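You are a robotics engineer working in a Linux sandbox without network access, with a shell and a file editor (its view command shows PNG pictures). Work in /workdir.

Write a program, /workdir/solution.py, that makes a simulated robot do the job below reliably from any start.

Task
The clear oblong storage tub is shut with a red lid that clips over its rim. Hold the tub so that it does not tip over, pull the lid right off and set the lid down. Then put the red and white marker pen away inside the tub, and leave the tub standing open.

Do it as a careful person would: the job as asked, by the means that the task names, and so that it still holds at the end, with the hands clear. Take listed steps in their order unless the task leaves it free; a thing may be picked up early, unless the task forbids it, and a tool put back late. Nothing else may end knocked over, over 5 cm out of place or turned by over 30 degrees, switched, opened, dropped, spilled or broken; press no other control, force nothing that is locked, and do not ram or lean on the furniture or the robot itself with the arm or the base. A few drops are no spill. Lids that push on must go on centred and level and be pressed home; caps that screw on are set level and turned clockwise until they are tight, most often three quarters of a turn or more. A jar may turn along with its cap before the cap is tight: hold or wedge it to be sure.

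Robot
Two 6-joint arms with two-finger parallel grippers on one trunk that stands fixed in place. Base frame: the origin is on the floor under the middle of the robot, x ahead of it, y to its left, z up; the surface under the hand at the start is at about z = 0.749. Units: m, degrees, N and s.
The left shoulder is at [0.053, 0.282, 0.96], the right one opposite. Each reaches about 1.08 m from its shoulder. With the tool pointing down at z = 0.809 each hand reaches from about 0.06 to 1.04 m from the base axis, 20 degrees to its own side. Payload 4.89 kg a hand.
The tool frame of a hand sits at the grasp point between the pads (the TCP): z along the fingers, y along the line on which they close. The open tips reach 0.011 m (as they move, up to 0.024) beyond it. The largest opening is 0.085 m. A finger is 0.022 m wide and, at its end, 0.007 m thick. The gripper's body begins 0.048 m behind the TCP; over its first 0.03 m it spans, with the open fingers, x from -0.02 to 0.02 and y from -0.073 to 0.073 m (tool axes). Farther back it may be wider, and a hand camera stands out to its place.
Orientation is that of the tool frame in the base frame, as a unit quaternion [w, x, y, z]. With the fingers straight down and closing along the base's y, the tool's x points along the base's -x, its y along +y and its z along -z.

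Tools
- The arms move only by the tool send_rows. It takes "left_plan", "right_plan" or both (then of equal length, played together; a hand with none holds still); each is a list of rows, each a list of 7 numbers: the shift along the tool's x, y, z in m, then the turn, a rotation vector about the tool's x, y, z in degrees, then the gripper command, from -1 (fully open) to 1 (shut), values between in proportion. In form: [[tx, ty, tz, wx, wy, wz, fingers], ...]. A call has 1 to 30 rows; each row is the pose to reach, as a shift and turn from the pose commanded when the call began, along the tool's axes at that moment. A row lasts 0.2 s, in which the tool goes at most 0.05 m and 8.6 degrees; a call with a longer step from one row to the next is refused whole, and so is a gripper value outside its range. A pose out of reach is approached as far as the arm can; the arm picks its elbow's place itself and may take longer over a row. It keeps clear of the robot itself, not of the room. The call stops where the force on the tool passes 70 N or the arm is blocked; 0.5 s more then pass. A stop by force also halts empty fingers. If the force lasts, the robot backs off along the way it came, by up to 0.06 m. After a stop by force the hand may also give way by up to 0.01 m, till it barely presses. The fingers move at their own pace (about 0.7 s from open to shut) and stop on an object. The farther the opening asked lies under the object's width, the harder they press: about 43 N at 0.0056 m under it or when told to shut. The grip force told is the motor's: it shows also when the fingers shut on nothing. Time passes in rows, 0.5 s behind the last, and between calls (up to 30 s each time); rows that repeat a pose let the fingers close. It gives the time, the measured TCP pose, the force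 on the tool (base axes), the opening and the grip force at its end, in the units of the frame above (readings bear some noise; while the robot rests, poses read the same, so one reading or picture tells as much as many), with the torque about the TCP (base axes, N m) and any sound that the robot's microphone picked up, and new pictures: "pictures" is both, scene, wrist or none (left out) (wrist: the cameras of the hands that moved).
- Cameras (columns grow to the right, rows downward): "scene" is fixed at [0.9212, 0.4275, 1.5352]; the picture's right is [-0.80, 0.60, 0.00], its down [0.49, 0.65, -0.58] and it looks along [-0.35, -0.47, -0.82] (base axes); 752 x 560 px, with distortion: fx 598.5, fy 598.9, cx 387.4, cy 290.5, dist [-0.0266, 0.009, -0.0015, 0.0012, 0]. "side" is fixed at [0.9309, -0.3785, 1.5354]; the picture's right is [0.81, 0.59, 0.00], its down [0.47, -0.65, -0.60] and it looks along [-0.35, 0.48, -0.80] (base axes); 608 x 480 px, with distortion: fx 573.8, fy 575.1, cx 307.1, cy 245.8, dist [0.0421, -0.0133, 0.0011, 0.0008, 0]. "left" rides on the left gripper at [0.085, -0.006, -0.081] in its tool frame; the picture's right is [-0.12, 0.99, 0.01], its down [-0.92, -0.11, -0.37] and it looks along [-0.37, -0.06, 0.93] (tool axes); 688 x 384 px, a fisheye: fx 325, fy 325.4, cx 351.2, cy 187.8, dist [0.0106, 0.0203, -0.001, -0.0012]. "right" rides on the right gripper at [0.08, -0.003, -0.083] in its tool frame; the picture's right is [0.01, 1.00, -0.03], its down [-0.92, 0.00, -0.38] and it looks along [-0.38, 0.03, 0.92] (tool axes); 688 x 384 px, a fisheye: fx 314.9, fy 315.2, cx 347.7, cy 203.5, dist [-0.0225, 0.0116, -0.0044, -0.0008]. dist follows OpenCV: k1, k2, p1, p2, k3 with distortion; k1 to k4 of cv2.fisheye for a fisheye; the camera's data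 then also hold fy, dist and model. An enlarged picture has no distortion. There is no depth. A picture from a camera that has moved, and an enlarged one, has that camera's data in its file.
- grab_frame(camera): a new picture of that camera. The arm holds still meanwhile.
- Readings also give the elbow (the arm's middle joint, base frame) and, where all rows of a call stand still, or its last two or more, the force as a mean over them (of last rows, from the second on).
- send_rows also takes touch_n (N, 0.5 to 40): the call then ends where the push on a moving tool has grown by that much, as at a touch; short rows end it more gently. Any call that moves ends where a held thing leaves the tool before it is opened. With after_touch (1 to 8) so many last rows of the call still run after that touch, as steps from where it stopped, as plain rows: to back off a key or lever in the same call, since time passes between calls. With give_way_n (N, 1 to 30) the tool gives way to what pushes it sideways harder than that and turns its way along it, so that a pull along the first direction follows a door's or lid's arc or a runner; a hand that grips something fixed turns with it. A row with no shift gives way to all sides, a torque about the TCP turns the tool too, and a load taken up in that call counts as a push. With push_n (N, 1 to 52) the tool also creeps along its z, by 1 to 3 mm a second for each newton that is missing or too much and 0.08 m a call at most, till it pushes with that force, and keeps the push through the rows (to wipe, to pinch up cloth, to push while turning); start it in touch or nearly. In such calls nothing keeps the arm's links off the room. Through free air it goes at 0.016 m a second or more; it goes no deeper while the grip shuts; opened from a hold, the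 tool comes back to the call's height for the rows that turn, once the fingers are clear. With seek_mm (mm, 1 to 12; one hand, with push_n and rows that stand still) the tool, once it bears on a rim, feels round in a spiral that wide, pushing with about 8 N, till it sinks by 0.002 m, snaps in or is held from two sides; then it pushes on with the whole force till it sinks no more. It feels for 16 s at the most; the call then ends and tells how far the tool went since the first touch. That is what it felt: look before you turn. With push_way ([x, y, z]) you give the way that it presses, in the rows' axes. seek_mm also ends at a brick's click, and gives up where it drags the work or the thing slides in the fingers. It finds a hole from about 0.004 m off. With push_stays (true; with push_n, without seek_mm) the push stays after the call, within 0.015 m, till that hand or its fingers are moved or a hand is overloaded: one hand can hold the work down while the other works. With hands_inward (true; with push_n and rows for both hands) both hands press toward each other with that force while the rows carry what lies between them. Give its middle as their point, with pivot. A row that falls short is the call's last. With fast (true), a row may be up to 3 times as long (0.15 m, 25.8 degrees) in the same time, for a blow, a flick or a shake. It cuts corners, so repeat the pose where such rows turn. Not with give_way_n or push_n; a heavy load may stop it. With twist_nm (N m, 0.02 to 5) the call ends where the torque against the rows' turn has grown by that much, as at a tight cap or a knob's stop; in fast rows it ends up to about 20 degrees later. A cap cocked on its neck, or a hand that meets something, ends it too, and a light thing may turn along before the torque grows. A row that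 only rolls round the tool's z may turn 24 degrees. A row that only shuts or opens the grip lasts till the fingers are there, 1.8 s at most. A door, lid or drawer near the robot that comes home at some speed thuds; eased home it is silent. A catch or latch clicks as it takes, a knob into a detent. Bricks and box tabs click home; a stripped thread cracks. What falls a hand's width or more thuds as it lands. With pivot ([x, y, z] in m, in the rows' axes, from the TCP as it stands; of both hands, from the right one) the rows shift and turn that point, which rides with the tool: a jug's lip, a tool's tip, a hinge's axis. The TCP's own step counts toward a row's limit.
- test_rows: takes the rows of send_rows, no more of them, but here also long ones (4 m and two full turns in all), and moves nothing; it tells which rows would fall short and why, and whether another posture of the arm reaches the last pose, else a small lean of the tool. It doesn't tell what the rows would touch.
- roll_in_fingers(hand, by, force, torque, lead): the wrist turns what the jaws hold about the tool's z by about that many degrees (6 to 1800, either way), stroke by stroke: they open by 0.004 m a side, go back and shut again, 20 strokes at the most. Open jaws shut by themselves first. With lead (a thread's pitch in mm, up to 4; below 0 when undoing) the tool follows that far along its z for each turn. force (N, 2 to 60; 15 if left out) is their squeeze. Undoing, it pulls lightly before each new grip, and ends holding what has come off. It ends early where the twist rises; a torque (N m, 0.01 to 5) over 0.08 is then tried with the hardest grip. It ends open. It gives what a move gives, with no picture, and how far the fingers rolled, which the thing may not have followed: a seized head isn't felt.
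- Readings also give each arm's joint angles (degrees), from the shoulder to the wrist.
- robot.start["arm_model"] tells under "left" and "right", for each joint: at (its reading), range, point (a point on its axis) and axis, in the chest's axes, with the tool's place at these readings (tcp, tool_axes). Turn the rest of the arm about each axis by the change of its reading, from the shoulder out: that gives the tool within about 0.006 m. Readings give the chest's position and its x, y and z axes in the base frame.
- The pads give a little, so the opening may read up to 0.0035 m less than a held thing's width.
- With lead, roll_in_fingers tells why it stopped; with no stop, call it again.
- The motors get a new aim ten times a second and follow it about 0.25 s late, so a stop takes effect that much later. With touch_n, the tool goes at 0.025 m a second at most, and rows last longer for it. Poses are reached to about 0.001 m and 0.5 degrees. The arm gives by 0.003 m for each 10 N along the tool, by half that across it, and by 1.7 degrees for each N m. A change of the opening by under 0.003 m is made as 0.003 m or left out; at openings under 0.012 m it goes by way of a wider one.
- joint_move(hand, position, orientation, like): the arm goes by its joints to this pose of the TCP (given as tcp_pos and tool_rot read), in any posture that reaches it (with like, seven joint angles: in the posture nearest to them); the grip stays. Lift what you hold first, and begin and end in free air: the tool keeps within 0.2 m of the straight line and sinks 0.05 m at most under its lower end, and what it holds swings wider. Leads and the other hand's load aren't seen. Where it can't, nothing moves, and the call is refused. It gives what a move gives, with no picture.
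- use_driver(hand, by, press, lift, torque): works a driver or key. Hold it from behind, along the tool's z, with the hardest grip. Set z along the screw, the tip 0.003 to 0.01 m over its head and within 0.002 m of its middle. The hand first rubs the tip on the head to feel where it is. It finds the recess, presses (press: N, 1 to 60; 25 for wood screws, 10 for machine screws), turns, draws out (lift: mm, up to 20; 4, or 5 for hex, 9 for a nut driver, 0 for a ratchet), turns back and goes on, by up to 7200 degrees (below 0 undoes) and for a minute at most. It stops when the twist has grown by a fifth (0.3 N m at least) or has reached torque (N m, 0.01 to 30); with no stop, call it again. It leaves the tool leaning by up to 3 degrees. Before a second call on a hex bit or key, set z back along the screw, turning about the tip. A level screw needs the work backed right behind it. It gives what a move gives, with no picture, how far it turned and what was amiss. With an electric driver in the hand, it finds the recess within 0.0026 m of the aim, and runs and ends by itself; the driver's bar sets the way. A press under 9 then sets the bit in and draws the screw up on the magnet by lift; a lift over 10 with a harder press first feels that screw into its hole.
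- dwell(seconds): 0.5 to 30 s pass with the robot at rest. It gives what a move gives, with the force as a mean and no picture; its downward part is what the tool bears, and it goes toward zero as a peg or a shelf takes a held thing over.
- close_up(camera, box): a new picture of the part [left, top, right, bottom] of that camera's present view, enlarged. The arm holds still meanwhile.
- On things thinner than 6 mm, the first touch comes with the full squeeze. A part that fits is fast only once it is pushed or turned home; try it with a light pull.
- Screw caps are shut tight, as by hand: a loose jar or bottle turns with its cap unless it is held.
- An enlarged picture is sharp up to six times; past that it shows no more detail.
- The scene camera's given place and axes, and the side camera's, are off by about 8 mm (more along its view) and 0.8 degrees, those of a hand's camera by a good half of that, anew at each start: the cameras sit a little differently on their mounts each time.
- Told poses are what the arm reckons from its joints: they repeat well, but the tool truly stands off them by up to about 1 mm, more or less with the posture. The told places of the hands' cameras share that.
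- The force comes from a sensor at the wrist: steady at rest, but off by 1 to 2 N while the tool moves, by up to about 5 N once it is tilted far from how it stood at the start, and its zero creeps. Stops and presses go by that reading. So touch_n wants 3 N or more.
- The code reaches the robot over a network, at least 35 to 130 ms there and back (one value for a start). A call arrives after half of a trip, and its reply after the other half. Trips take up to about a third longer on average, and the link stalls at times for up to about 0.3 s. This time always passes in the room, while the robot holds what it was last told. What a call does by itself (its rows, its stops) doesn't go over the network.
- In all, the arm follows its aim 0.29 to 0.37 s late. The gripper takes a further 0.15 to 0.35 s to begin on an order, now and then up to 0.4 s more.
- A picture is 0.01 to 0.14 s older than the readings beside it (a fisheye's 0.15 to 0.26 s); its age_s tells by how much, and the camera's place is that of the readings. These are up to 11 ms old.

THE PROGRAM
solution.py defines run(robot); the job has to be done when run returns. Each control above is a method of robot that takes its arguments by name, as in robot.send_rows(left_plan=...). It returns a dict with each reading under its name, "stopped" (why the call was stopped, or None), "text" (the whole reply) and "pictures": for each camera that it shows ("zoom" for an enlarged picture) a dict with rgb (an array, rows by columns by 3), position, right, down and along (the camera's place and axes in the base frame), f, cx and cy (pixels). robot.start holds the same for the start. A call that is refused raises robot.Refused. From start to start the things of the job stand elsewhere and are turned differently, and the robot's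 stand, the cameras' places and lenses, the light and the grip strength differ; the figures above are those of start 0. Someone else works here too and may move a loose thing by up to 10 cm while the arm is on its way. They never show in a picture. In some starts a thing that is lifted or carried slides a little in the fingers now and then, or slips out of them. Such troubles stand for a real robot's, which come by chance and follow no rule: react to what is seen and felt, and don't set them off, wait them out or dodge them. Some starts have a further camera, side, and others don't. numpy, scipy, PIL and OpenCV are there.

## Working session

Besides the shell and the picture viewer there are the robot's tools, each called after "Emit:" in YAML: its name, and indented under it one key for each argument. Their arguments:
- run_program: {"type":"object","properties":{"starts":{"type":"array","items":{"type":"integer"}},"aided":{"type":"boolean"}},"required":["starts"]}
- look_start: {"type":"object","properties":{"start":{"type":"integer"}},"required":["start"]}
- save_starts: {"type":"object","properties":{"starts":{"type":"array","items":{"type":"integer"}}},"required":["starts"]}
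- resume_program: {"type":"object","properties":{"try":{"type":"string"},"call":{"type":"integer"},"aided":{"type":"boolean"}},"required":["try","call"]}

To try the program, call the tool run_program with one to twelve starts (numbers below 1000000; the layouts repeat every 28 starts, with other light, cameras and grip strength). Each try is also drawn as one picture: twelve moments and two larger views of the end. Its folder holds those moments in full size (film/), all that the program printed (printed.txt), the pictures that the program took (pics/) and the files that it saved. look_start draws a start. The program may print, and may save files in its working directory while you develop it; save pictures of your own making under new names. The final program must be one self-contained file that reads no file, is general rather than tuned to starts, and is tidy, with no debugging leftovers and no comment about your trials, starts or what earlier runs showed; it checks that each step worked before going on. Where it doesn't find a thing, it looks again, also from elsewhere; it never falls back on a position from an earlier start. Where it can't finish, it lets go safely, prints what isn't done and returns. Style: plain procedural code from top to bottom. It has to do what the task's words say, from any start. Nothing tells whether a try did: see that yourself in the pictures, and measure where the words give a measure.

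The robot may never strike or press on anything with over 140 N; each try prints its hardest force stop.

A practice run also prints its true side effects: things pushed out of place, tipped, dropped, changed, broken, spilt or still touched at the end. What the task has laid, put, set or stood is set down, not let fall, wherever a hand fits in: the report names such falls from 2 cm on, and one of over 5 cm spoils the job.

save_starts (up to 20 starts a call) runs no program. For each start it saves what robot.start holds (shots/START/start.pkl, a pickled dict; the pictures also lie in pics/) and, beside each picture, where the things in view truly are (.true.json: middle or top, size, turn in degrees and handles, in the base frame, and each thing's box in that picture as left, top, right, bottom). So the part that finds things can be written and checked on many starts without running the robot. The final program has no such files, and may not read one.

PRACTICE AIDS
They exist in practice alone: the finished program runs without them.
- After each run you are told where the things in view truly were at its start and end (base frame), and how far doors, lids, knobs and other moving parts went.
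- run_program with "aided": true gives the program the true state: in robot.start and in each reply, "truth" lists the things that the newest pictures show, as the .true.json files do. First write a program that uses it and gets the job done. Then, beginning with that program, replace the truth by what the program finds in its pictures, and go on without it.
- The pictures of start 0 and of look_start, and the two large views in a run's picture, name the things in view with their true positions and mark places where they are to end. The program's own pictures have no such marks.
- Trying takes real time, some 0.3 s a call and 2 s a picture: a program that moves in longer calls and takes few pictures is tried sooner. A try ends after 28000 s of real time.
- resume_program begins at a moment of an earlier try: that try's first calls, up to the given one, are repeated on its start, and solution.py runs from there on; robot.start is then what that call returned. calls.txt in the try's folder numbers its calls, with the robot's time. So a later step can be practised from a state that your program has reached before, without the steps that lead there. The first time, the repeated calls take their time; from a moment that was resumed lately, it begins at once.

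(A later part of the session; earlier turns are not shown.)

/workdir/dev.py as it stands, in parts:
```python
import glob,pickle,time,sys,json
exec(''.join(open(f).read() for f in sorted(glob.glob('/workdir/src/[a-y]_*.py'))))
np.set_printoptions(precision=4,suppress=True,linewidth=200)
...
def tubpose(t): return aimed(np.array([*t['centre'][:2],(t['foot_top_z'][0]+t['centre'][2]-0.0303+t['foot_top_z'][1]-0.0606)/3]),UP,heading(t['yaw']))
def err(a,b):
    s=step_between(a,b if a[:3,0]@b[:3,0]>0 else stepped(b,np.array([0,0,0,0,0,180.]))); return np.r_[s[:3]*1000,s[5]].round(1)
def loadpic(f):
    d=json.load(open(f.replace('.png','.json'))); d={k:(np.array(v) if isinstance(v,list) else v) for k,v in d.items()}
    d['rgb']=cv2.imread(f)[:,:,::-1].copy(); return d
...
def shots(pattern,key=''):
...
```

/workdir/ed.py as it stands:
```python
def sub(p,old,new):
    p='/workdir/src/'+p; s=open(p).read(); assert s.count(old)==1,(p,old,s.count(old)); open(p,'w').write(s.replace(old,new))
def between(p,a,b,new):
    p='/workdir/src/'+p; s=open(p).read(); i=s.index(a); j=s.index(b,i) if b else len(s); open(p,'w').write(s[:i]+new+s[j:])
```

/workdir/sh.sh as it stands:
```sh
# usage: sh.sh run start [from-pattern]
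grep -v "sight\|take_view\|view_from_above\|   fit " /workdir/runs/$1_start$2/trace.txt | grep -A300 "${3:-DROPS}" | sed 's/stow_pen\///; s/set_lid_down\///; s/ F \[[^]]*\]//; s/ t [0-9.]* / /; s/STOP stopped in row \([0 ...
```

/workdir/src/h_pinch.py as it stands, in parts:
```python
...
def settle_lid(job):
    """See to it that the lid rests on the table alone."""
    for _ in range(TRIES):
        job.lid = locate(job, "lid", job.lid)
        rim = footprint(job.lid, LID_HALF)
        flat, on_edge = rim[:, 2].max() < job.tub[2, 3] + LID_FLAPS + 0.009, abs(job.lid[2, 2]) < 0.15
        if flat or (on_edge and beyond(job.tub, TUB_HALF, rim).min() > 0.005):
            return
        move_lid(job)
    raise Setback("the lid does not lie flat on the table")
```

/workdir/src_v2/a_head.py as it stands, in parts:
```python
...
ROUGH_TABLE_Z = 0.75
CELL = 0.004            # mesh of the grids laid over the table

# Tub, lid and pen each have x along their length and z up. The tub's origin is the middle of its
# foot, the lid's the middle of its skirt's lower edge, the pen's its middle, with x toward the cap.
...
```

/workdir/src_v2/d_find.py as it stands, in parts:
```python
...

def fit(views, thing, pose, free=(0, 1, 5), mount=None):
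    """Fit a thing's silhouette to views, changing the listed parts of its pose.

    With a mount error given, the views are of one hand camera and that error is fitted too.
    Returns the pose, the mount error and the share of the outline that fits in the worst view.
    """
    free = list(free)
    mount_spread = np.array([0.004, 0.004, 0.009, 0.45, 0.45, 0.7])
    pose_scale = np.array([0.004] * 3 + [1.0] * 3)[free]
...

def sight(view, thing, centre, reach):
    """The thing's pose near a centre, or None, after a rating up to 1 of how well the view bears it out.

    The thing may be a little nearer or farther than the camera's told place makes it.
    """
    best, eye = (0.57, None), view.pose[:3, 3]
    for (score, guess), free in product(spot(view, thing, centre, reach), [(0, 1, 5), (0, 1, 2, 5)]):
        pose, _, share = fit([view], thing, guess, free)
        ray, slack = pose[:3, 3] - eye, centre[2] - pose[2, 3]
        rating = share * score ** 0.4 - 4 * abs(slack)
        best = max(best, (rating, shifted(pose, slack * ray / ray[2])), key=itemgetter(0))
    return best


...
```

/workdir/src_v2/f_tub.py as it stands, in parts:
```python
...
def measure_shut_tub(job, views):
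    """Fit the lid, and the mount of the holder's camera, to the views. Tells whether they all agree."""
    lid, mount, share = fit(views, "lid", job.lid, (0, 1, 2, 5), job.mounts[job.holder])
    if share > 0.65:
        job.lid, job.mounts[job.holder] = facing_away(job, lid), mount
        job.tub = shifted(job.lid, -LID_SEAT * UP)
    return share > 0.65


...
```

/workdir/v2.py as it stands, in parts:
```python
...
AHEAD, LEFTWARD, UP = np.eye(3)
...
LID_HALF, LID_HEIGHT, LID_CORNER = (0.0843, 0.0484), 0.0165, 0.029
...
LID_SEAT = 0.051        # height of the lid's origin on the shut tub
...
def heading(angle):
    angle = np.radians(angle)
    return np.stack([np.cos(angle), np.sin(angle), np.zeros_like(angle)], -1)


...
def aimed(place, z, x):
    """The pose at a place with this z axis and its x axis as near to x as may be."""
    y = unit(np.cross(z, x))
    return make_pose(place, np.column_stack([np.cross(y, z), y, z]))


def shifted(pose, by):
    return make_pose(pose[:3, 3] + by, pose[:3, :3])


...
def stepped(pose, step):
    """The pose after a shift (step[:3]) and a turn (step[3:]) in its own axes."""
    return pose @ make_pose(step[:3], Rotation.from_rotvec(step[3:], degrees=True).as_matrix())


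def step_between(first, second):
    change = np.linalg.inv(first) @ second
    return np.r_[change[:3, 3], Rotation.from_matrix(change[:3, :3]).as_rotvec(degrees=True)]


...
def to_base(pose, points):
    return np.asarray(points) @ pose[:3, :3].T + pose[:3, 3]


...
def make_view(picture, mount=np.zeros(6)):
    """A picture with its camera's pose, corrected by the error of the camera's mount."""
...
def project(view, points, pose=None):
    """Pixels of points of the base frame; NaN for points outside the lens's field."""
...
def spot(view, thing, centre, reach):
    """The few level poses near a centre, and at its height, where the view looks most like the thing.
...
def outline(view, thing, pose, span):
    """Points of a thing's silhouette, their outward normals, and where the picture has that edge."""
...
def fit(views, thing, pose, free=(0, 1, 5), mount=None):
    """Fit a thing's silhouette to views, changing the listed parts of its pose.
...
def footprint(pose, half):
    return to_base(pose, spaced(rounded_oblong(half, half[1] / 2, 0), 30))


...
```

```bash
cd /workdir && cat > t7.py <<'E'
from dev import *
ss=list(shots('032_start19'))
cl=[s for s in ss if 'close_in_on_tub' in s.who]
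true=aimed(np.array([0.874,0.0375,0.7907]),UP,heading(-51.7))
mount=np.array([-0.0024,0,0.0034,-0.5143,0.1901,0.0007])
ims=[]
for s in [cl[0],cl[2],cl[3],cl[4]]:
    v=s.view; v.pose=stepped(v.told,mount); print(s.name,v.lens.get('age_s'))
    im=cv2.resize(cv2.imread(s.file),None,fx=1.4,fy=1.4)
    p,n,e,c=outline(v,'lid',true,24)
    for a,b in zip(project(v,to_base(true,p)),e):
        cv2.circle(im,tuple(np.int32((a+.5)*1.4)),1,(0,255,0),-1); cv2.circle(im,tuple(np.int32((b+.5)*1.4)),2,(255,0,0),-1)
    ims.append(im)
cv2.imwrite('m0.png',np.vstack([np.hstack(ims[:2]),np.hstack(ims[2:])]))
E
python t7.py
```

```text
032_start19/18 0.23
032_start19/48 0.234
032_start19/50 0.239
032_start19/52 0.248
```

View /workdir/m0.png

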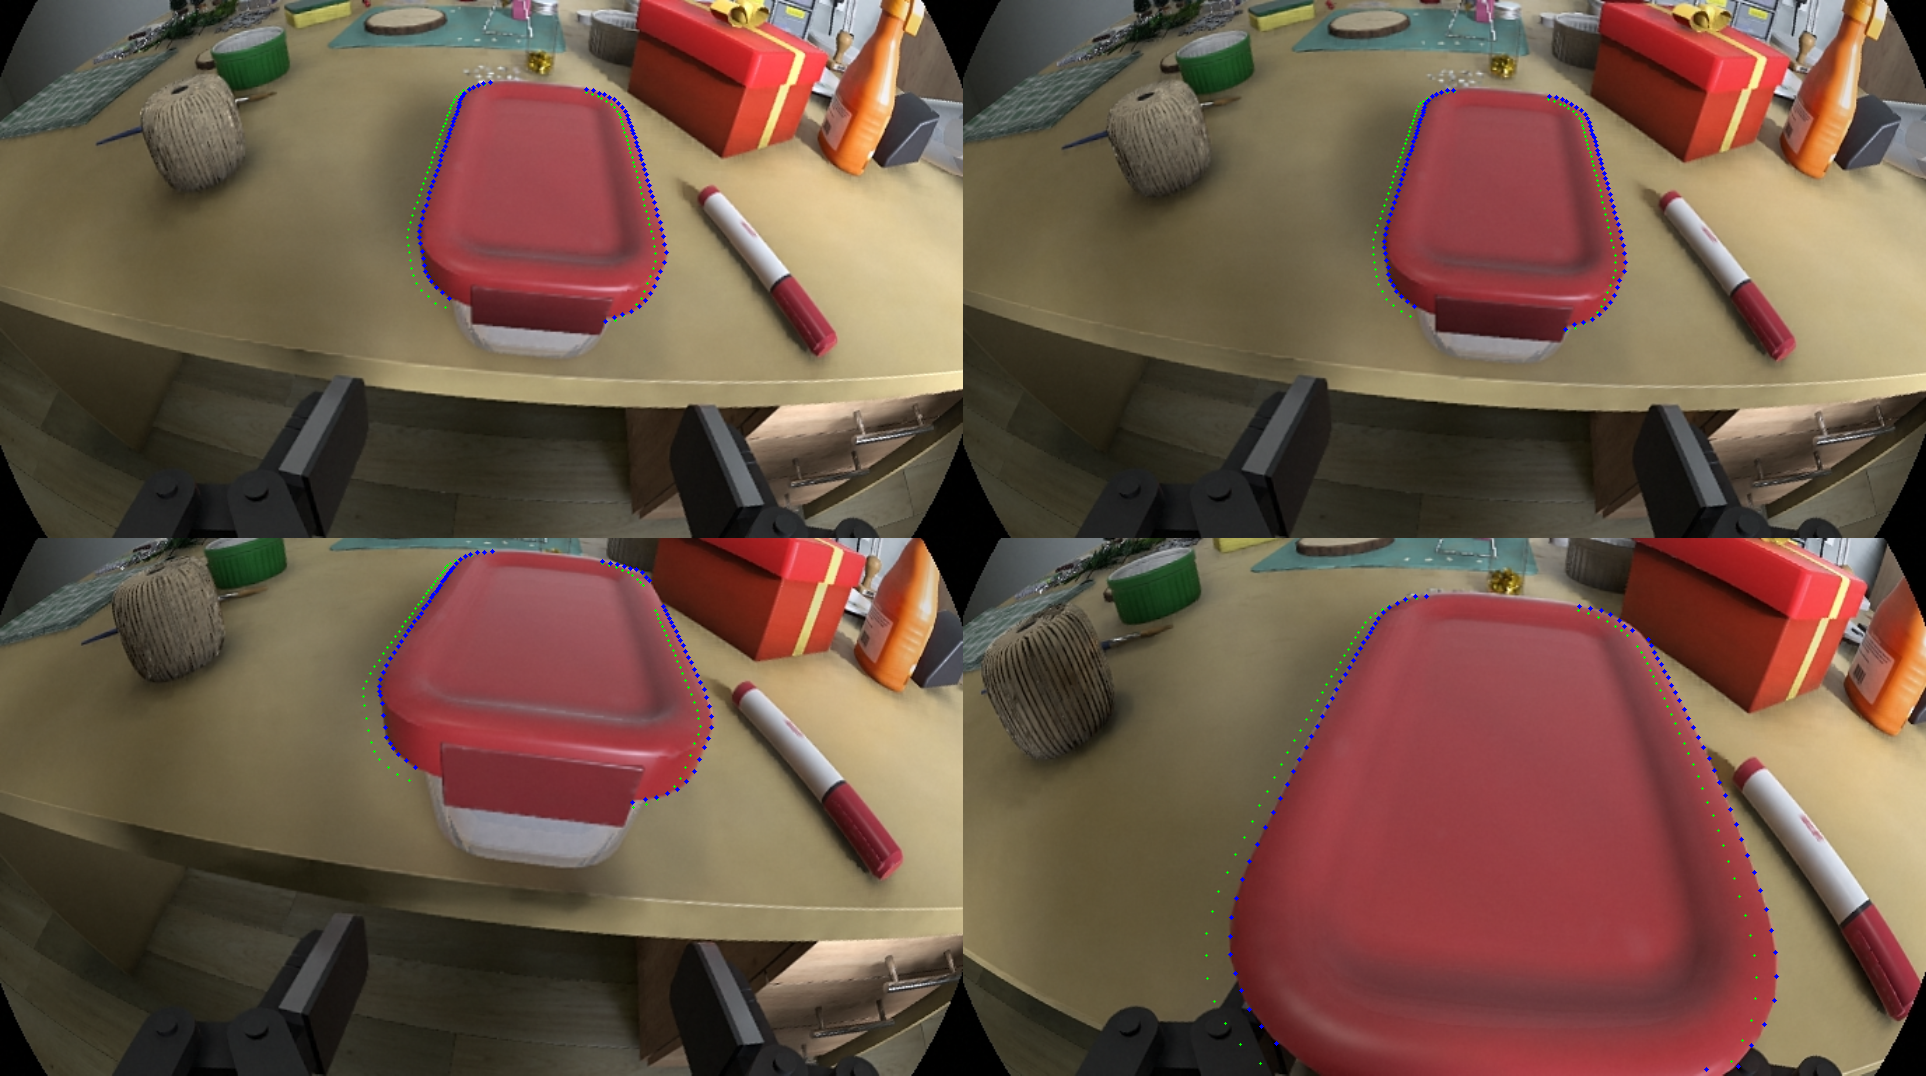

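```bash
cd /workdir && cat > t7.py <<'E'
from dev import *
def study(run):
    ss=list(shots(run))
    top=[s for s in ss if 'view_shut_tub' in s.who]; cl=[s for s in ss if 'close_in_on_tub' in s.who]
    T={k:v for s in top for k,v in s.T.items()}
    t=T['trimmings tub']; print(run,{k:t[k] for k in t if k in('centre','size','yaw','tilt','foot_top_z')},T['lid'].get('size'),T['lid']['foot_top_z'])
    true=shifted(tubpose(t),LID_SEAT*UP)
    views=[s.view for s in top[:3]+cl[-3:]]
    out=[]
    for v in views:
        v.pose=v.told; p,_,s=fit([v],'lid',true,range(6)); out.append(outline(v,'lid',p,3))
        print('  single',(step_between(true,p)*[1000,1000,1000,1,1,1]).round(1),round(s,2))
    def res(x,mode):
        pose=stepped(true,np.r_[x[6:9],x[10:12]*('tilt' in mode),x[9]]); sc=1+x[12]*('scale' in mode)
        return [((project(v,to_base(pose,o[0]*sc),stepped(v.told,x[:6]))-o[2])*o[1]).sum(1) for v,o in zip(views,out)]
    sp=np.array([0.004,0.004,0.009,.45,.45,.7,1,1,1,100,100,100,1])
    for mode in ('','tilt','scale','tilt scale'):
        x=least_squares(lambda x:np.r_[np.nan_to_num(np.concatenate(res(x,mode))),x/sp],np.zeros(13),loss='cauchy',x_scale=[.004]*3+[1]*3+[.004]*3+[1]*3+[.01]).x
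        print('  %-10s'%mode,(x*([1000]*3+[1]*3+[1000]*3+[1]*3+[100])).round(2),[round(float(np.nanmedian(np.abs(r))),2) for r in res(x,mode)])
for r in sys.argv[1:]: study(r)
E
python t7.py 032_start19 030_start17 029_start65
```

```text
032_start19 {'centre': [0.874, 0.037, 0.77], 'size': [0.162, 0.09, 0.061], 'yaw': -52.0, 'tilt': 0, 'foot_top_z': [0.74, 0.801]} [0.17, 0.098, 0.017] [0.791, 0.808]
  single [-2.9 -2.8  2.2 -0.5  0.4  0.4] 0.97
  single [-4.7  2.3  1.4 -0.7  0.8  0.1] 1.0
  single [-1.1  5.1  2.7  2.3  0.7  0.3] 0.99
  single [ 1.3 -5.7  4.6  0.4 -0.4  0.4] 1.0
  single [ 0.7 -5.8  4.8  0.1 -0.4  0.5] 0.93
  single [ 0.8 -6.3  4.1  0.1 -0.3  0.4] 0.94
             [-7.48  0.79 -0.08 -0.51  0.71 -0.29 -1.49 -0.68  3.09  0.15  0.    0.    0.  ] [1.14, 0.49, 1.57, 0.47, 0.32, 0.26]
  tilt       [-7.75  0.34 -0.06 -0.67  0.82 -0.62 -1.3  -0.36  3.15  0.43 -0.87  0.16  0.  ] [1.15, 0.52, 1.12, 0.73, 0.27, 0.24]
  scale      [-7.47  0.77  0.01 -0.52  0.71 -0.3  -1.48 -0.68  3.08  0.15  0.    0.   -0.05] [1.14, 0.49, 1.58, 0.47, 0.31, 0.27]
  tilt scale [-7.83  0.27 -0.62 -0.69  0.84 -0.63 -1.35 -0.35  3.31  0.44 -0.94  0.22  0.3 ] [1.12, 0.51, 1.06, 0.73, 0.24, 0.25]
030_start17 {'centre': [0.856, 0.075, 0.771], 'size': [0.162, 0.09, 0.061], 'yaw': -53.0, 'tilt': 0, 'foot_top_z': [0.741, 0.801]} [0.17, 0.098, 0.017] [0.792, 0.808]
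  single [-0.3  0.5  5.  -0.6  0.6 -0.3] 0.97
  single [ 0.3 -0.3  4.3 -1.   0.1 -1. ] 0.98
  single [-1.1 -1.5  5.6  2.4  0.4 -0.8] 0.97
  single [-3.9 -1.1  0.1  0.3 -0.2  0.1] 0.93
  single [-4.  -1.7  0.6  0.4 -0.   0.1] 0.86
  single [-4.3 -2.3  0.9  0.4  0.   0.1] 0.89
             [-3.1  -2.02  3.29  0.12  0.62  0.05 -0.57 -0.26  0.16 -0.49  0.    0.    0.  ] [0.16, 0.21, 0.25, 0.3, 0.28, 0.28]
  tilt       [-3.12 -1.59  3.4   0.21  0.62  0.05 -0.62 -0.26 -0.01 -0.49 -0.01 -0.18  0.  ] [0.2, 0.21, 0.25, 0.25, 0.21, 0.23]
  scale      [-3.1  -2.19  3.73  0.09  0.62  0.04 -0.51 -0.24  0.1  -0.49  0.    0.   -0.24] [0.2, 0.21, 0.24, 0.26, 0.29, 0.25]
  tilt scale [-3.11 -1.72  4.05  0.2   0.63  0.04 -0.56 -0.23 -0.15 -0.5   0.   -0.22 -0.33] [0.24, 0.16, 0.29, 0.21, 0.21, 0.24]
029_start65 {'centre': [0.572, 0.601, 0.771], 'size': [0.162, 0.09, 0.061], 'yaw': -3.0, 'tilt': 0, 'foot_top_z': [0.741, 0.801]} [0.17, 0.098, 0.017] [0.792, 0.808]
  single [ -8.8   6.1  -0.2 -19.4  -1.2  -0.3] 0.86
  single [-0.9  6.5 -4.2  0.2  0.7  0.3] 1.0
  single [ 5.6  1.6 -5.2  0.1 -0.4  0.3] 1.0
  single [ 3.4 -5.5 -2.3 -0.4  0.  -0.3] 0.96
  single [ 3.6 -4.8 -2.1 -0.6 -0.1 -0.1] 1.0
  single [ 3.4 -4.5 -2.2 -0.3 -0.  -0.2] 1.0
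             [-4.05  1.76 -3.55  0.02 -0.5  -0.02 -0.64  0.16 -0.66  0.13  0.    0.    0.  ] [0.68, 0.15, 0.13, 0.15, 0.12, 0.15]
  tilt       [-4.04  1.72 -3.58  0.01 -0.5  -0.04 -0.64  0.17 -0.63  0.15 -0.07  0.01  0.  ] [0.68, 0.15, 0.14, 0.16, 0.13, 0.16]
  scale      [-4.06  1.73 -3.43  0.02 -0.49 -0.02 -0.63  0.17 -0.68  0.12  0.    0.   -0.07] [0.72, 0.17, 0.14, 0.18, 0.12, 0.17]
  tilt scale [-4.05  1.71 -3.44  0.01 -0.49 -0.05 -0.63  0.19 -0.66  0.15 -0.08 -0.   -0.09] [0.73, 0.17, 0.13, 0.19, 0.13, 0.17]
```

```bash
cd /workdir && nproc && cat > t8.py <<'E'
from dev import *
from multiprocessing import Pool
MS=np.array([0.004, 0.004, 0.009, 0.45, 0.45, 0.7])
def fit2(views, thing, pose, free, mount, W, A, MS=MS, R=0):
    free=list(free); scale=np.array([0.004]*3+[1.0]*3)[free]; n=len(free); k=6 if R else 3
    errors=np.r_[mount/MS,np.zeros(k*len(views))]
    def unpack(values):
        step=np.zeros(6); step[free]=values[:n]*scale; e=values[n:]
        return stepped(pose,step),[stepped(v.told,e[:6]*MS+(s*([A]*3+[R]*3) if R else np.r_[s*A,0,0,0])) for v,s in zip(views,e[6:].reshape(-1,k))]
    def misses(values):
        trial,cams=unpack(values)
        return [np.nan_to_num(((project(view, to_base(trial, points), camera) - edges) * normals).sum(1), nan=9.0) for view, camera, (points, normals, edges, _) in zip(views, cams, outlines)]
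    for span in (24,12,5,3):
        outlines=[outline(v,thing,pose,span) for v in views]; f=span/4
        def res(v):
            m=np.concatenate(misses(v)); return np.r_[W*f*np.sign(m)*np.sqrt(np.log1p((m/f)**2)),0.01*v[:n],v[n:]]
        values=least_squares(res,np.r_[np.zeros(n),errors],max_nfev=25,method='lm' if 0 else 'trf',ftol=1e-4).x
        share=min(np.count_nonzero(np.abs(m)<1.5)/s[3] for m,s in zip(misses(values),outlines))
        pose,cams=unpack(values); errors=values[n:]
        for v,c in zip(views,cams): v.pose=c
    return pose,errors[:6]*MS,share
V={'old':None,'W1A1':(1,0.001),'W.3A1':(0.3,0.001),'W.15A1':(0.15,0.001),'W.3A.5':(0.3,0.0005),'W.3R':(0.3,0.0007,MS,0.12)}
def one(run):
    ss=list(shots(run))
    top=[s for s in ss if 'view_shut_tub' in s.who]; cl=[s for s in ss if 'close_in_on_tub' in s.who]
    if len(cl)<3 or len(top)<3: return
    T={k:v for s in top[-3:]+cl[-3:] for k,v in s.T.items()}
    if 'trimmings tub' not in T: return
    true=shifted(tubpose(T['trimmings tub']),LID_SEAT*UP); views=[s.view for s in top[-3:]+cl[-3:]]; out={}
    for name,a in V.items():
        pose,mount,sh,zs=shifted(true,np.array([.003,-.003,.006])),np.zeros(6),[],[]
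        for v in views: v.pose=v.told
        t=time.process_time()
        for k in (3,4,5,6):
            views[k-1].pose=stepped(views[k-1].told,mount)
            pose,mount,s=fit(views[:k],'lid',pose,(0,1,2,5),mount) if a is None else fit2(views[:k],'lid',pose,(0,1,2,5),mount,*a)
            sh.append(s); zs.append(err(true,pose)[2])
        out[name]=np.r_[err(true,pose),min(sh),zs[0],zs[1],time.process_time()-t,mount*[1000,1000,1000,1,1,1]]
    return run,out
if __name__=='__main__':
    runs={}
    for d in sorted(glob.glob('runs/0[23]*/log.pkl')+glob.glob('runs/01[7-9]*/log.pkl')): runs[d.split('/')[1].split('_')[1]]=d.split('/')[1]
    R=[r for r in Pool(4).map(one,list(runs.values())) if r]; pickle.dump(R,open('res8.pkl','wb')); print(len(R))
    for name in V:
        E=np.array([o[name] for _,o in R]); print(name,'\n mean',E.mean(0).round(2),'\n std',E.std(0).round(2),'\n min',E.min(0).round(2),'\n max',E.max(0).round(2))
E
OMP_NUM_THREADS=1 OPENBLAS_NUM_THREADS=1 timeout 570 python t8.py
```

```text
2
42
old 
 mean [-0.3  -0.03  0.05 -0.02  0.89  2.5   0.11  0.37 -0.54 -0.22 -0.42 -0.21  0.13 -0.03] 
 std [0.53 0.61 0.68 0.29 0.07 3.7  0.9  0.02 3.48 3.11 5.87 0.26 0.29 0.3 ] 
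 min [ -1.3   -1.    -1.1   -0.5    0.67  -4.5   -1.1    0.33  -6.5   -6.78 -13.56  -0.79  -0.48  -0.7 ] 
 max [ 1.2   1.7   2.5   0.6   1.   11.1   4.8   0.44  6.39  5.52 13.94  0.44  0.78  0.69]
W1A1 
 mean [-0.26 -0.06  0.22 -0.05  0.9   0.55  0.19  0.62 -0.56 -0.52 -0.6  -0.29  0.13  0.01] 
 std [0.51 0.56 0.67 0.33 0.07 4.25 0.69 0.05 3.17 2.99 5.75 0.27 0.24 0.2 ] 
 min [ -1.2   -1.3   -1.    -0.6    0.67  -8.4   -1.3    0.52  -6.28  -6.64 -13.82  -0.86  -0.49  -0.47] 
 max [ 1.2   1.7   2.2   0.5   1.    7.8   2.5   0.81  5.89  4.89 13.18  0.32  0.73  0.52]
W.3A1 
 mean [-0.29 -0.07 -0.01 -0.    0.9  -0.8  -0.05  0.6  -0.33 -0.12 -0.42 -0.19  0.07 -0.02] 
 std [0.51 0.57 0.69 0.35 0.07 4.44 0.71 0.04 3.04 2.87 5.66 0.21 0.18 0.14] 
 min [ -1.2   -1.3   -1.4   -0.6    0.67  -9.6   -1.6    0.52  -5.52  -6.21 -13.35  -0.65  -0.41  -0.36] 
 max [ 1.2   1.7   2.1   0.7   1.    8.2   2.4   0.68  5.91  5.15 13.27  0.3   0.43  0.31]
W.15A1 
 mean [-0.28 -0.1  -0.2   0.01  0.88 -1.1  -0.14  0.59 -0.22  0.23 -0.23 -0.11  0.05 -0.01] 
 std [0.55 0.58 0.79 0.36 0.07 4.61 0.78 0.04 2.93 2.73 5.45 0.16 0.15 0.1 ] 
 min [ -1.2   -1.4   -1.9   -0.6    0.67 -10.    -2.1    0.52  -5.28  -6.1  -12.65  -0.45  -0.35  -0.25] 
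 max [ 1.4   1.6   2.1   0.8   0.99  8.3   2.1   0.67  5.81  5.22 13.15  0.27  0.31  0.24]
W.3A.5 
 mean [-0.3  -0.06 -0.01 -0.01  0.89 -0.62 -0.04  0.59 -0.39 -0.09 -0.4  -0.18  0.09 -0.02] 
 std [0.52 0.57 0.68 0.31 0.07 4.23 0.7  0.04 3.2  2.93 5.74 0.21 0.21 0.19] 
 min [ -1.2   -1.2   -1.3   -0.5    0.67  -9.3   -1.4    0.52  -5.62  -6.4  -13.4   -0.64  -0.42  -0.49] 
 max [ 1.2   1.6   2.3   0.6   1.    8.    2.5   0.69  6.03  5.31 13.58  0.34  0.5   0.45]
W.3R 
 mean [-0.28 -0.08 -0.03 -0.01  0.9  -0.78 -0.07  0.8  -0.35 -0.1  -0.39 -0.18  0.08 -0.02] 
 std [0.51 0.56 0.69 0.33 0.07 4.42 0.7  0.06 3.1  2.89 5.68 0.21 0.19 0.16] 
 min [ -1.1   -1.3   -1.4   -0.6    0.67  -9.4   -1.6    0.68  -5.55  -6.29 -13.33  -0.64  -0.41  -0.42] 
 max [ 1.2   1.6   2.2   0.7   1.    8.2   2.3   0.94  5.95  5.2  13.36  0.32  0.45  0.36]
```

```bash
cd /workdir && python - <<'E'
import pickle,numpy as np
np.set_printoptions(precision=2,suppress=True,linewidth=200)
R=pickle.load(open('res8.pkl','rb'))
for r,o in sorted(R,key=lambda x:x[1]['old'][4])[:8]:
    print(r,o['old'][:7],o['W.3A1'][:7])
for r,o in R:
    if 'start19' in r:
        for k in o: print(k,o[k])
E
sh sh.sh 032 19 "withdraw_opener/rest" | grep -v close | head -50; grep -h "LOCATED lid" runs/0[23]*/trace.txt | cut -c1-150 | awk '{print}' | grep "tilt [0-5] z" | head -40
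```

```text
026_start85 [ 0.6  -0.7  -0.7  -0.3   0.67  0.2  -0.7 ] [ 0.5  -0.6  -0.3  -0.6   0.67 -0.5  -0.6 ]
022_start39 [ 0.1   0.6  -0.9   0.    0.72  8.7  -0.9 ] [ 0.1   0.2  -1.    0.2   0.72  1.7  -0.7 ]
026_start87 [-0.5   0.   -0.   -0.    0.81 -2.6  -0.1 ] [-0.5  -0.1   0.1  -0.1   0.81 -4.7  -0.  ]
025_start67 [-0.4   0.8   0.2   0.3   0.83 -0.6   0.4 ] [-0.4   0.7  -0.1   0.3   0.84  4.7   0.1 ]
026_start62 [-0.6   0.1  -0.    0.6   0.83  6.2   0.1 ] [-0.5  -0.1   0.3   0.5   0.82  7.8   0.5 ]
026_start89 [ 0.   -0.5  -0.1  -0.3   0.83 -0.9   0.2 ] [ 0.2  -0.4   0.2  -0.3   0.85 -5.8   0.3 ]
032_start19 [-1.3  -1.    2.5   0.2   0.83 -0.6   4.8 ] [-1.1  -1.3   2.1   0.3   0.91 -1.    2.4 ]
020_start31 [-0.4  -0.6  -0.5   0.    0.84 11.1  -0.9 ] [-0.5  -0.5  -0.1  -0.3   0.84  2.5  -0.7 ]
old [-1.3  -1.    2.5   0.2   0.83 -0.6   4.8   0.41 -6.5   1.16  0.28 -0.45  0.46 -0.09]
W1A1 [-1.2  -1.3   2.2   0.2   0.91  0.4   2.5   0.52 -5.16  1.51  0.53 -0.38  0.26  0.12]
W.3A1 [-1.1  -1.3   2.1   0.3   0.91 -1.    2.4   0.61 -5.15  1.67  0.59 -0.33  0.18 -0.08]
W.15A1 [-1.2  -1.4   2.1   0.4   0.79 -1.2   2.1   0.58 -4.67  1.92  0.54 -0.25  0.02 -0.04]
W.3A.5 [-1.2  -1.2   2.3   0.3   0.86 -1.1   2.5   0.57 -5.62  1.55  0.41 -0.35  0.25 -0.05]
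W.3R [-1.1  -1.3   2.2   0.3   0.91 -1.    2.3   0.82 -5.32  1.62  0.54 -0.33  0.2  -0.06]
77 withdraw_opener/rest/swing_to r [0.3895, -0.4198, 1.0997] w 0.0853  
79 release_tub/slide_tub/travel/move l [0.8415, 0.077, 0.764] w 0.0777  
80 release_tub/leave_tub/set_jaws l [0.8414, 0.077, 0.763] w 0.0853  
81 release_tub/leave_tub/travel/move l [0.7953, 0.1348, 0.7639] w 0.0853  
82 release_tub/leave_tub/travel/move l [0.7832, 0.1508, 0.9233] w 0.0853  
     LOCATED pen [ 0.7587 -0.0518  0.7513] yaw 148.0 pitch 0.2 tilt 0 | true [0.761, -0.053, 0.749] 148.0 tilt 0 z [0.74, 0.758]
     CHOICE reach down to a loose thing ['left', 1.0, 0.0, 0.0, 0.0] room 0.027 0.0s
92 advance_pen/pinch_pen/hover_over/swing_to l [0.7722, -0.0692, 0.8868] w 0.0853  
94 advance_pen/pinch_pen/hover_over/travel/move l [0.7587, -0.0525, 0.7964] w 0.0357  
96 advance_pen/rise_open/move l [0.7725, -0.0684, 0.8924] w 0.0357  
97 advance_pen/rise_open/set_jaws l [0.7725, -0.0684, 0.8924] w 0.0848  
     LOCATED pen [ 0.836  -0.0942  0.7517] yaw 147.3 pitch 0.2 tilt 0 | true [0.839, -0.095, 0.749] 148.0 tilt 0 z [0.74, 0.758]
     CHOICE reach down to a loose thing ['left', 1.0, 10.0, 0.0, 0.0] room 0.020 0.0s
107 advance_pen/pinch_pen/hover_over/swing_to l [0.796, -0.0495, 0.8879] w 0.0848  
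109 advance_pen/pinch_pen/hover_over/travel/move l [0.8293, -0.0904, 0.7983] w 0.0359  
111 advance_pen/pinch_pen/reach_down/move l [0.8324, -0.0952, 0.7683] w 0.0359  
113 advance_pen/pinch_pen/set_jaws l [0.8323, -0.0951, 0.7683] w 0.0168  
     CHOICE bring the pen to the tub [-1.0, 0.0] room 0.017 0.0s
114 advance_pen/put_pen_in/move l [0.8726, 0.0401, 0.8523] w 0.0168  
116 advance_pen/put_pen_in/move l [0.8722, 0.0389, 0.8127] w 0.0168  
117 advance_pen/put_pen_in/let_pen_go/move l [0.8722, 0.0391, 0.7813] w 0.0168 TOUCH 21
118 advance_pen/put_pen_in/let_pen_go/move l [0.8721, 0.0391, 0.7833] w 0.0235  
119 advance_pen/rise_open/move l [0.8841, 0.0239, 0.8926] w 0.0235  
120 advance_pen/rise_open/set_jaws l [0.8842, 0.0239, 0.8926] w 0.0848  
     LOCATED pen [0.8736 0.0383 0.7582] yaw 127.8 pitch 0.5 tilt 0 | true [0.875, 0.039, 0.753] 128.0 tilt 0 z [0.744, 0.762]
130 rest/swing_to l [0.3894, 0.4199, 1.0996] w 0.0848  
     LOCATED lid [ 0.5381 -0.3219  0.7609] yaw 128.2 pitch -3.7 tilt 4 | true [0.537, -0.32, 0.769] -52.0 tilt 3 z [0.756, 0.783]
     LOCATED lid [0.7608 0.0133 0.7544] yaw 133.3 pitch -3.0 tilt 3 | true [0.761, 0.014, 0.763] -47.0 tilt 3 z [0.749, 0.776]
     LOCATED lid [0.7629 0.0141 0.754 ] yaw 134.6 pitch -3.1 tilt 3 | true [0.763, 0.015, 0.763] -45.0 tilt 3 z [0.749, 0.776]
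     LOCATED lid [0.7433 0.0656 0.7606] yaw 139.5 pitch -3.1 tilt 3 | true [0.743, 0.067, 0.771] -41.0 tilt 3 z [0.757, 0.784]
     LOCATED lid [ 0.5196 -0.226   0.7546] yaw 135.1 pitch -3.4 tilt 3 | true [0.519, -0.226, 0.763] -45.0 tilt 3 z [0.749, 0.776]
     LOCATED lid [ 0.7461 -0.0741  0.754 ] yaw 125.8 pitch -3.4 tilt 3 | true [0.747, -0.073, 0.763] -54.0 tilt 3 z [0.749, 0.776]
     LOCATED lid [ 0.714  -0.0878  0.758 ] yaw 140.8 pitch -3.5 tilt 3 | true [0.714, -0.086, 0.767] -39.0 tilt 3 z [0.753, 0.78]
     LOCATED lid [ 0.4939 -0.2861  0.7611] yaw 59.7 pitch -3.0 tilt 3 | true [0.493, -0.287, 0.771] -120.0 tilt 3 z [0.757, 0.784]
     LOCATED lid [ 0.7931 -0.0615  0.7602] yaw 149.7 pitch -3.5 tilt 4 | true [0.792, -0.061, 0.768] -30.0 tilt 3 z [0.755, 0.782]
     LOCATED lid [0.7431 0.055  0.7541] yaw 116.6 pitch -1.4 tilt 2 | true [0.743, 0.056, 0.761] -63.0 tilt 3 z [0.748, 0.775]
     LOCATED lid [ 0.4573 -0.2972  0.7404] yaw 164.7 pitch -2.4 tilt 23 | true [0.456, -0.29, 0.761] -15.0 tilt 3 z [0.748, 0.775]
     LOCATED lid [ 0.6709 -0.1421  0.7576] yaw 139.4 pitch -3.4 tilt 4 | true [0.67, -0.142, 0.767] -41.0 tilt 3 z [0.753, 0.78]
     LOCATED lid [ 0.7496 -0.0113  0.7667] yaw 138.1 pitch -3.5 tilt 4 | true [0.749, -0.012, 0.773] -42.0 tilt 3 z [0.76, 0.787]
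     LOCATED lid [0.716  0.0415 0.7623] yaw 147.4 pitch -4.6 tilt 5 | true [0.715, 0.041, 0.77] -33.0 tilt 5 z [0.754, 0.786]
     LOCATED lid [ 0.5042 -0.2353  0.7647] yaw 137.9 pitch -3.2 tilt 3 | true [0.504, -0.235, 0.773] -42.0 tilt 3 z [0.76, 0.787]
     LOCATED lid [ 0.4611 -0.2854  0.7528] yaw 165.1 pitch -3.9 tilt 4 | true [0.461, -0.285, 0.761] -15.0 tilt 3 z [0.748, 0.775]
     LOCATED lid [ 0.5021 -0.2353  0.7639] yaw 137.6 pitch -3.5 tilt 3 | true [0.502, -0.235, 0.773] -42.0 tilt 3 z [0.76, 0.787]
     LOCATED lid [ 0.5704 -0.236   0.7505] yaw 134.8 pitch -3.7 tilt 4 | true [0.57, -0.235, 0.759] -45.0 tilt 3 z [0.746, 0.773]
     LOCATED lid [ 0.676  -0.1481  0.7464] yaw 101.7 pitch -2.0 tilt 2 | true [0.676, -0.146, 0.754] -78.0 tilt 3 z [0.741, 0.768]
     LOCATED lid [ 0.6748 -0.145   0.7461] yaw 100.9 pitch -3.7 tilt 4 | true [0.675, -0.144, 0.754] -79.0 tilt 3 z [0.741, 0.768]
```

```bash
cd /workdir && cat > t7.py <<'E'
from t8 import *
d='runs/031_start19/pics/'
V=lambda n,m: make_view(loadpic(d+f'{n:03d}_left.png'),m)
for new in (0,1):
    mount=np.zeros(6); pose=aimed(np.array([0.874,0.0375,0.7907]),UP,heading(-51.7)); views=[]
    for n in (28,31,35,41,43,46):
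        views.append(V(n,mount))
        if len(views)>2: pose,mount,s=fit2(views,'lid',pose,(0,1,2,5),mount,0.3,0.001) if new else fit(views,'lid',pose,(0,1,2,5),mount)
    z=pose[2,3]-LID_SEAT; print(pose[:3,3],mount,s)
    for a,b in (101,105),(117,120):
        vs=[V(a,mount),V(b,mount)]
        gs=[g for v in vs for rise in (0,.03,.06) for _,g in spot(v,'lid',np.array([0.67,-0.15,z+0.006+rise]),0.12)]
        fits=[fit(vs,'lid',stepped(g,np.array([0,0,0,r,0,0])),range(6)) for g in gs for r in (0,70,-70)]
        for p,_,s in sorted(fits,key=itemgetter(2),reverse=True)[:5]: print('  ',a,round(s,3),p[:3,3],np.degrees(np.arcsin(p[2,:2])).round(1),(footprint(p,LID_HALF)[:,2].max()-z).round(4))
E
python t7.py; grep -B3 "LOCATED lid.*tilt 23" runs/*/trace.txt | cut -c1-170
```

```text
[0.8726 0.0377 0.7936] [-0.0078  0.0014  0.0005 -0.4227  0.8163 -0.3085] 0.7802197802197802
   101 1.0 [ 0.6821 -0.1691  0.75  ] [-3.8 -4.8] 0.0159
   101 0.989 [ 0.6837 -0.1709  0.7498] [-3.1 -3.9] 0.0142
   101 0.978 [ 0.684  -0.1713  0.7499] [-2.8 -4.2] 0.014
   101 0.966 [ 0.6836 -0.1708  0.7499] [-3.1 -4.2] 0.0145
   101 0.966 [ 0.6836 -0.1708  0.7499] [-3.2 -4.1] 0.0145
   117 1.0 [ 0.6826 -0.1707  0.7491] [-3.3 -3.3] 0.0134
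   117 0.978 [ 0.6828 -0.171   0.7491] [-3.2 -3.2] 0.0131
   117 0.978 [ 0.6828 -0.1711  0.7491] [-3.2 -3.2] 0.0131
   117 0.978 [ 0.6809 -0.1688  0.7493] [-3.8 -4. ] 0.0147
   117 0.966 [ 0.6828 -0.171   0.7491] [-3.2 -3.1] 0.0131
[0.8725 0.0371 0.7932] [-0.0054  0.0017  0.0007 -0.3195  0.267  -0.0425] 0.8571428571428571
   101 0.967 [ 0.6836 -0.1726  0.7493] [-2.3 -4.7] 0.0138
   101 0.967 [ 0.6822 -0.1709  0.7492] [-3.2 -4.3] 0.0144
   101 0.966 [ 0.6821 -0.1708  0.7493] [-3.3 -4.6] 0.0148
   101 0.899 [ 0.6812 -0.1697  0.7491] [-3.8 -4.4] 0.0152
   101 0.843 [ 0.6823 -0.1709  0.7493] [-3.3 -4.6] 0.0148
   117 0.989 [ 0.6809 -0.1705  0.7483] [-3.7 -3.4] 0.0136
   117 0.944 [ 0.6817 -0.1715  0.7483] [-3.2 -3.1] 0.0126
   117 0.865 [ 0.6816 -0.1712  0.7485] [-3.3 -3.5] 0.0132
   117 0.854 [ 0.6813 -0.171   0.7485] [-3.5 -3.7] 0.0137
   117 0.854 [ 0.6813 -0.171   0.7485] [-3.5 -3.8] 0.0137
runs/025_start62/trace.txt-     fit lid 2 [ 0.4573 -0.292   0.7497] yaw 164.4 pitch -2.5 share 0.66  | true [0.456, -0.29, 0.761] -15.0 tilt 3 z [0.748, 0.775]
runs/025_start62/trace.txt-     fit lid 2 [ 0.4525 -0.2674  0.8136] yaw 165.5 pitch -4.3 share 0.33  | true [0.456, -0.29, 0.761] -15.0 tilt 3 z [0.748, 0.775]
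runs/025_start62/trace.txt-     fit lid 2 [ 0.4758 -0.2612  0.8239] yaw 162.7 pitch 3.9 share 0.17  | true [0.456, -0.29, 0.761] -15.0 tilt 3 z [0.748, 0.775]
runs/025_start62/trace.txt:     LOCATED lid [ 0.4573 -0.2972  0.7404] yaw 164.7 pitch -2.4 tilt 23 | true [0.456, -0.29, 0.761] -15.0 tilt 3 z [0.748, 0.775]
```

```bash
cd /workdir && python - <<'E'
from ed import *
between('d_find.py','def fit(views','def sight(view','''def softened(misses, scale):
    """Misses made smaller from about this scale on, so that false edges weigh little."""
    return scale * np.sign(misses) * np.sqrt(np.log1p((misses / scale) ** 2))


def fit(views, thing, pose, free=(0, 1, 5), mount=None):
    """Fit a thing's silhouette to views, changing the listed parts of its pose.

    With a mount error given, the views are of one hand camera. That error is then fitted too, and so is
    the little by which the arm strays from its told pose in each view.
    Returns the pose, the mount error and the share of the outline that fits in the worst view.
    """
    free = list(free)
    errors = np.zeros(0) if mount is None else np.r_[mount / MOUNT_SPREAD, np.zeros(3 * len(views))]

    def unpack(values):
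        step = np.zeros(6)
        step[free], common, strays = np.split(values, [len(free), len(free) + 6])
        cameras = [shifted(stepped(view.told, common * MOUNT_SPREAD), 0.003 * np.tanh(stray / 3))
                   for view, stray in zip(views, strays.reshape(-1, 3))]
        return stepped(pose, step * np.repeat([0.004, 1], 3)), cameras or [view.pose for view in views]

    def misses(values):
        trial, cameras = unpack(values)
        return [np.nan_to_num(((project(view, to_base(trial, points), camera) - edges) * normals).sum(1), nan=9.0)
                for view, camera, (points, normals, edges, _) in zip(views, cameras, outlines)]

    def faults(values):
        return np.r_[0.3 * softened(np.concatenate(misses(values)), span / 4), 0.003 * values, values[len(free):]]

    for span in (24, 12, 5, 3)[thing != "lid":]:
        outlines = [outline(view, thing, pose, span) for view in views]
        best = least_squares(faults, np.r_[np.zeros(len(free)), errors], max_nfev=25, ftol=1e-4).x
        share = min(np.count_nonzero(np.abs(miss) < 1.5) / seen[3] for miss, seen in zip(misses(best), outlines))
        (pose, placed), errors = unpack(best), best[len(free):]
        for view, camera in zip(views, placed):
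            view.pose = camera
    return pose, None if mount is None else errors[:6] * MOUNT_SPREAD, share


''')
sub('a_head.py','''CELL = 0.004            # mesh of the grids laid over the table
''','''CELL = 0.004            # mesh of the grids laid over the table
MOUNT_SPREAD = np.array([0.004, 0.004, 0.009, 0.45, 0.45, 0.7])     # likely error of a hand camera's told pose
''')
sub('f_tub.py','''    if share > 0.65:''','''    if share > 0.5:''')
sub('f_tub.py','''    return share > 0.65''','''    return share > 0.5''')
sub('h_pinch.py','LID_FLAPS + 0.009','LID_FLAPS + 0.014')
E
cat t4.py
```

```text
from dev import *
from multiprocessing import Pool
NAME={'lid':'lid','tub':'trimmings tub','pen':'marker pen'}
def work(d):
    out=[]; ss=list(shots(d)); T={k:v for s in ss[:8][::-1] for k,v in s.T.items()}; seen=set(); prev=None
    for s in ss:
        T.update(s.T); z=T['trimmings tub']['foot_top_z'][0]; jobs=[]
        if 'survey' in s.who and s.cam not in seen: seen.add(s.cam); jobs=[('lid',0.801,0.8),('pen',0.759,0.8)]
        elif s.who.endswith('view_shut_tub/take_view'): jobs=[('lid',0.801,0.14)]
        elif 'chart_strip' in s.who or 'lay_lid' in s.who: jobs=[('pen',z+0.009,0.25)]
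        elif 'locate_tub' in s.who: jobs=[('tub',z,0.12)]
        elif 'stow_pen/locate/' in s.who:
            if prev is not None:
                t=T['marker pen']; c=np.array(t['centre']); views=[prev.view,s.view]; t0=time.process_time()
                fs=[fit(views,'pen',g,(0,1,2,4,5)) for v,r in product(views,(0,0.03,0.06)) for _,g in spot(v,'pen',np.r_[c[:2],z+0.009+r],0.25)]
                good=[f[2] for f in fs if np.linalg.norm(f[0][:3,3]-c)<0.007]; bad=[(f[2],np.linalg.norm(f[0][:3,3]-c)) for f in fs if np.linalg.norm(f[0][:3,3]-c)>=0.007]
                out.append((s.name,'locate',s.cam,'pen',True,max(good,default=0),max(bad,default=(0,0)),time.process_time()-t0)); prev=None
            else: prev=s
        for thing,h,reach in jobs:
            if NAME[thing] not in T: continue
            c=np.r_[T[NAME[thing]]['centre'][:2],h]; t0=time.process_time()
            r,p=sight(s.view,thing,np.array([.65,0,h]) if reach>0.5 else c,reach)
            out.append((s.name,s.who.split('/')[1] if 'survey' not in s.who else 'survey',s.cam,thing,NAME[thing] in s.T,r,None if p is None else np.linalg.norm(p[:2,3]-c[:2]),time.process_time()-t0))
    return out
if __name__=='__main__':
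    ds={d.split('start')[1]:d[5:] for d in sorted(glob.glob('runs/0*')) if int(d[5:8])>=int(sys.argv[1]) and glob.glob(d+'/log.pkl')}
    with Pool() as p: res=sum(p.map(work,list(ds.values()),1),[])
    import collections; G=collections.defaultdict(list)
    for r in res: G[r[3],r[1]].append(r)
    nm=lambda r:r[0].split('start')[1]
    for k,v in G.items():
        print('##',k,len(v),'time %.1f'%max(r[7] for r in v))
        if k[1]=='locate': print('  ',*['%s:%.2f vs %.2f@%.3f'%(nm(r),r[5],*r[6]) for r in sorted(v,key=lambda r:r[5]-r[6][0])[:8]]); print('  far',*['%s:%.2f@%.2f'%(nm(r),*r[6]) for r in sorted([r for r in v if r[6][1]>0.06],key=lambda r:-r[6][0])[:6]]); continue
        print('  missed',[nm(r) for r in v if r[6] is None and r[4]]); print('  wrong',['%s:%.2f@%.2f'%(nm(r),r[5],r[6]) for r in v if r[6] and r[6]>0.03])
        print('  weak',['%s:%.2f'%(nm(r),r[5]) for r in sorted([r for r in v if r[6] and r[6]<=0.03],key=itemgetter(5))[:6]])
```

```bash
cd /workdir && sed -i "s|^import glob,pickle,time,sys,json|import glob,pickle,time,sys,json,os|; s|glob.glob('/workdir/src/\[a-y\]_\*.py')|glob.glob('/workdir/'+os.environ.get('SRC','src')+'/[a-y]_*.py')|" dev.py && head -2 dev.py && export OMP_NUM_THREADS=1 OPENBLAS_NUM_THREADS=1 && (time timeout 280 python t4.py 24) 2>&1 | cut -c1-250; SRC=src_v2 timeout 280 python t4.py 24 | cut -c1-250
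```

```text
import glob,pickle,time,sys,json,os
exec(''.join(open(f).read() for f in sorted(glob.glob('/workdir/'+os.environ.get('SRC','src')+'/[a-y]_*.py'))))
## ('lid', 'survey') 23 time 0.6
  missed []
  wrong []
  weak ['19/1:0.69', '68/1:0.73', '69/1:0.75', '65/1:0.79', '86/1:0.83', '87/1:0.90']
## ('pen', 'survey') 23 time 0.8
  missed ['56/1']
  wrong ['17/1:0.92@0.04']
  weak ['68/1:0.69', '19/2:0.73', '62/1:0.73', '63/2:0.84', '67/1:0.84', '64/1:0.85']
## ('lid', 'view_shut_tub') 36 time 0.2
  missed []
  wrong []
  weak ['88/7:0.89', '64/8:0.90', '64/11:0.92', '56/8:0.93', '63/8:0.93', '89/13:0.93']
## ('pen', 'chart_strip') 18 time 0.2
  missed ['87/25', '45/25']
  wrong []
  weak ['73/25:0.76', '68/26:0.83', '64/26:0.87', '86/25:0.88', '63/26:0.88', '67/25:0.89']
## ('pen', 'lay_lid') 40 time 0.3
  missed ['56/33', '88/33', '88/34', '88/35', '88/36', '63/34', '64/34', '68/35', '68/36', '68/37', '87/32', '87/33', '87/34', '87/35', '89/32', '89/34', '89/35', '73/32', '73/33', '73/34', '73/35', '19/64', '19/65', '19/66', '19/67']
  wrong []
  weak ['89/33:0.60', '17/32:0.61', '68/34:0.72', '62/33:0.73', '85/33:0.74', '63/35:0.83']
## ('tub', 'locate_tub') 62 time 0.2
  missed []
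  wrong []
  weak ['87/78:0.64', '67/73:0.77', '88/53:0.85', '88/78:0.85', '45/135:0.85', '93/75:0.85']
## ('pen', 'locate') 62 time 1.5
   85/82:0.00 vs 0.67@0.322 85/62:0.97 vs 0.85@0.012 56/56:0.98 vs 0.85@0.009 68/143:0.81 vs 0.62@0.007 87/84:0.64 vs 0.44@0.081 73/64:0.95 vs 0.74@0.008 68/160:0.63 vs 0.42@0.354 62/98:0.92 vs 0.69@0.008
  far 85/82:0.67@0.32 63/80:0.58@0.14 73/117:0.56@0.29 67/174:0.52@0.08 89/80:0.47@0.09 73/83:0.47@0.28

real	1m20.956s
user	2m37.446s
sys	0m1.598s
## ('lid', 'survey') 23 time 0.8
  missed []
  wrong []
  weak ['19/1:0.69', '68/1:0.73', '69/1:0.75', '65/1:0.79', '86/1:0.83', '87/1:0.90']
## ('pen', 'survey') 23 time 1.0
  missed ['56/1']
  wrong ['17/1:0.91@0.04']
  weak ['68/1:0.69', '19/2:0.73', '62/1:0.73', '63/2:0.84', '67/1:0.85', '64/1:0.85']
## ('lid', 'view_shut_tub') 36 time 0.3
  missed []
  wrong []
  weak ['88/7:0.89', '64/8:0.90', '64/11:0.92', '56/8:0.93', '63/8:0.93', '89/13:0.93']
## ('pen', 'chart_strip') 18 time 0.4
  missed ['87/25', '45/25']
  wrong []
  weak ['73/25:0.77', '68/26:0.83', '64/26:0.87', '86/25:0.88', '63/26:0.88', '67/25:0.89']
## ('pen', 'lay_lid') 40 time 0.4
  missed ['56/33', '88/33', '88/34', '88/35', '88/36', '63/34', '64/34', '68/35', '68/36', '68/37', '87/32', '87/33', '87/34', '87/35', '89/32', '89/34', '89/35', '73/32', '73/33', '73/34', '73/35', '19/64', '19/65', '19/66', '19/67']
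  wrong []
  weak ['89/33:0.60', '17/32:0.61', '68/34:0.72', '62/33:0.73', '85/33:0.74', '63/35:0.81']
## ('tub', 'locate_tub') 62 time 0.3
  missed []
  wrong []
  weak ['87/78:0.66', '67/73:0.76', '88/53:0.85', '88/78:0.85', '45/135:0.85', '93/75:0.85']
## ('pen', 'locate') 62 time 2.2
   85/82:0.00 vs 0.67@0.322 85/62:0.97 vs 0.85@0.012 56/56:0.98 vs 0.85@0.009 19/129:0.62 vs 0.47@0.008 87/84:0.64 vs 0.44@0.081 73/64:0.95 vs 0.74@0.009 62/98:0.92 vs 0.70@0.009 68/160:0.64 vs 0.42@0.354
  far 85/82:0.67@0.32 63/80:0.59@0.14 73/117:0.56@0.29 67/174:0.53@0.08 73/83:0.47@0.28 64/101:0.47@0.19
```

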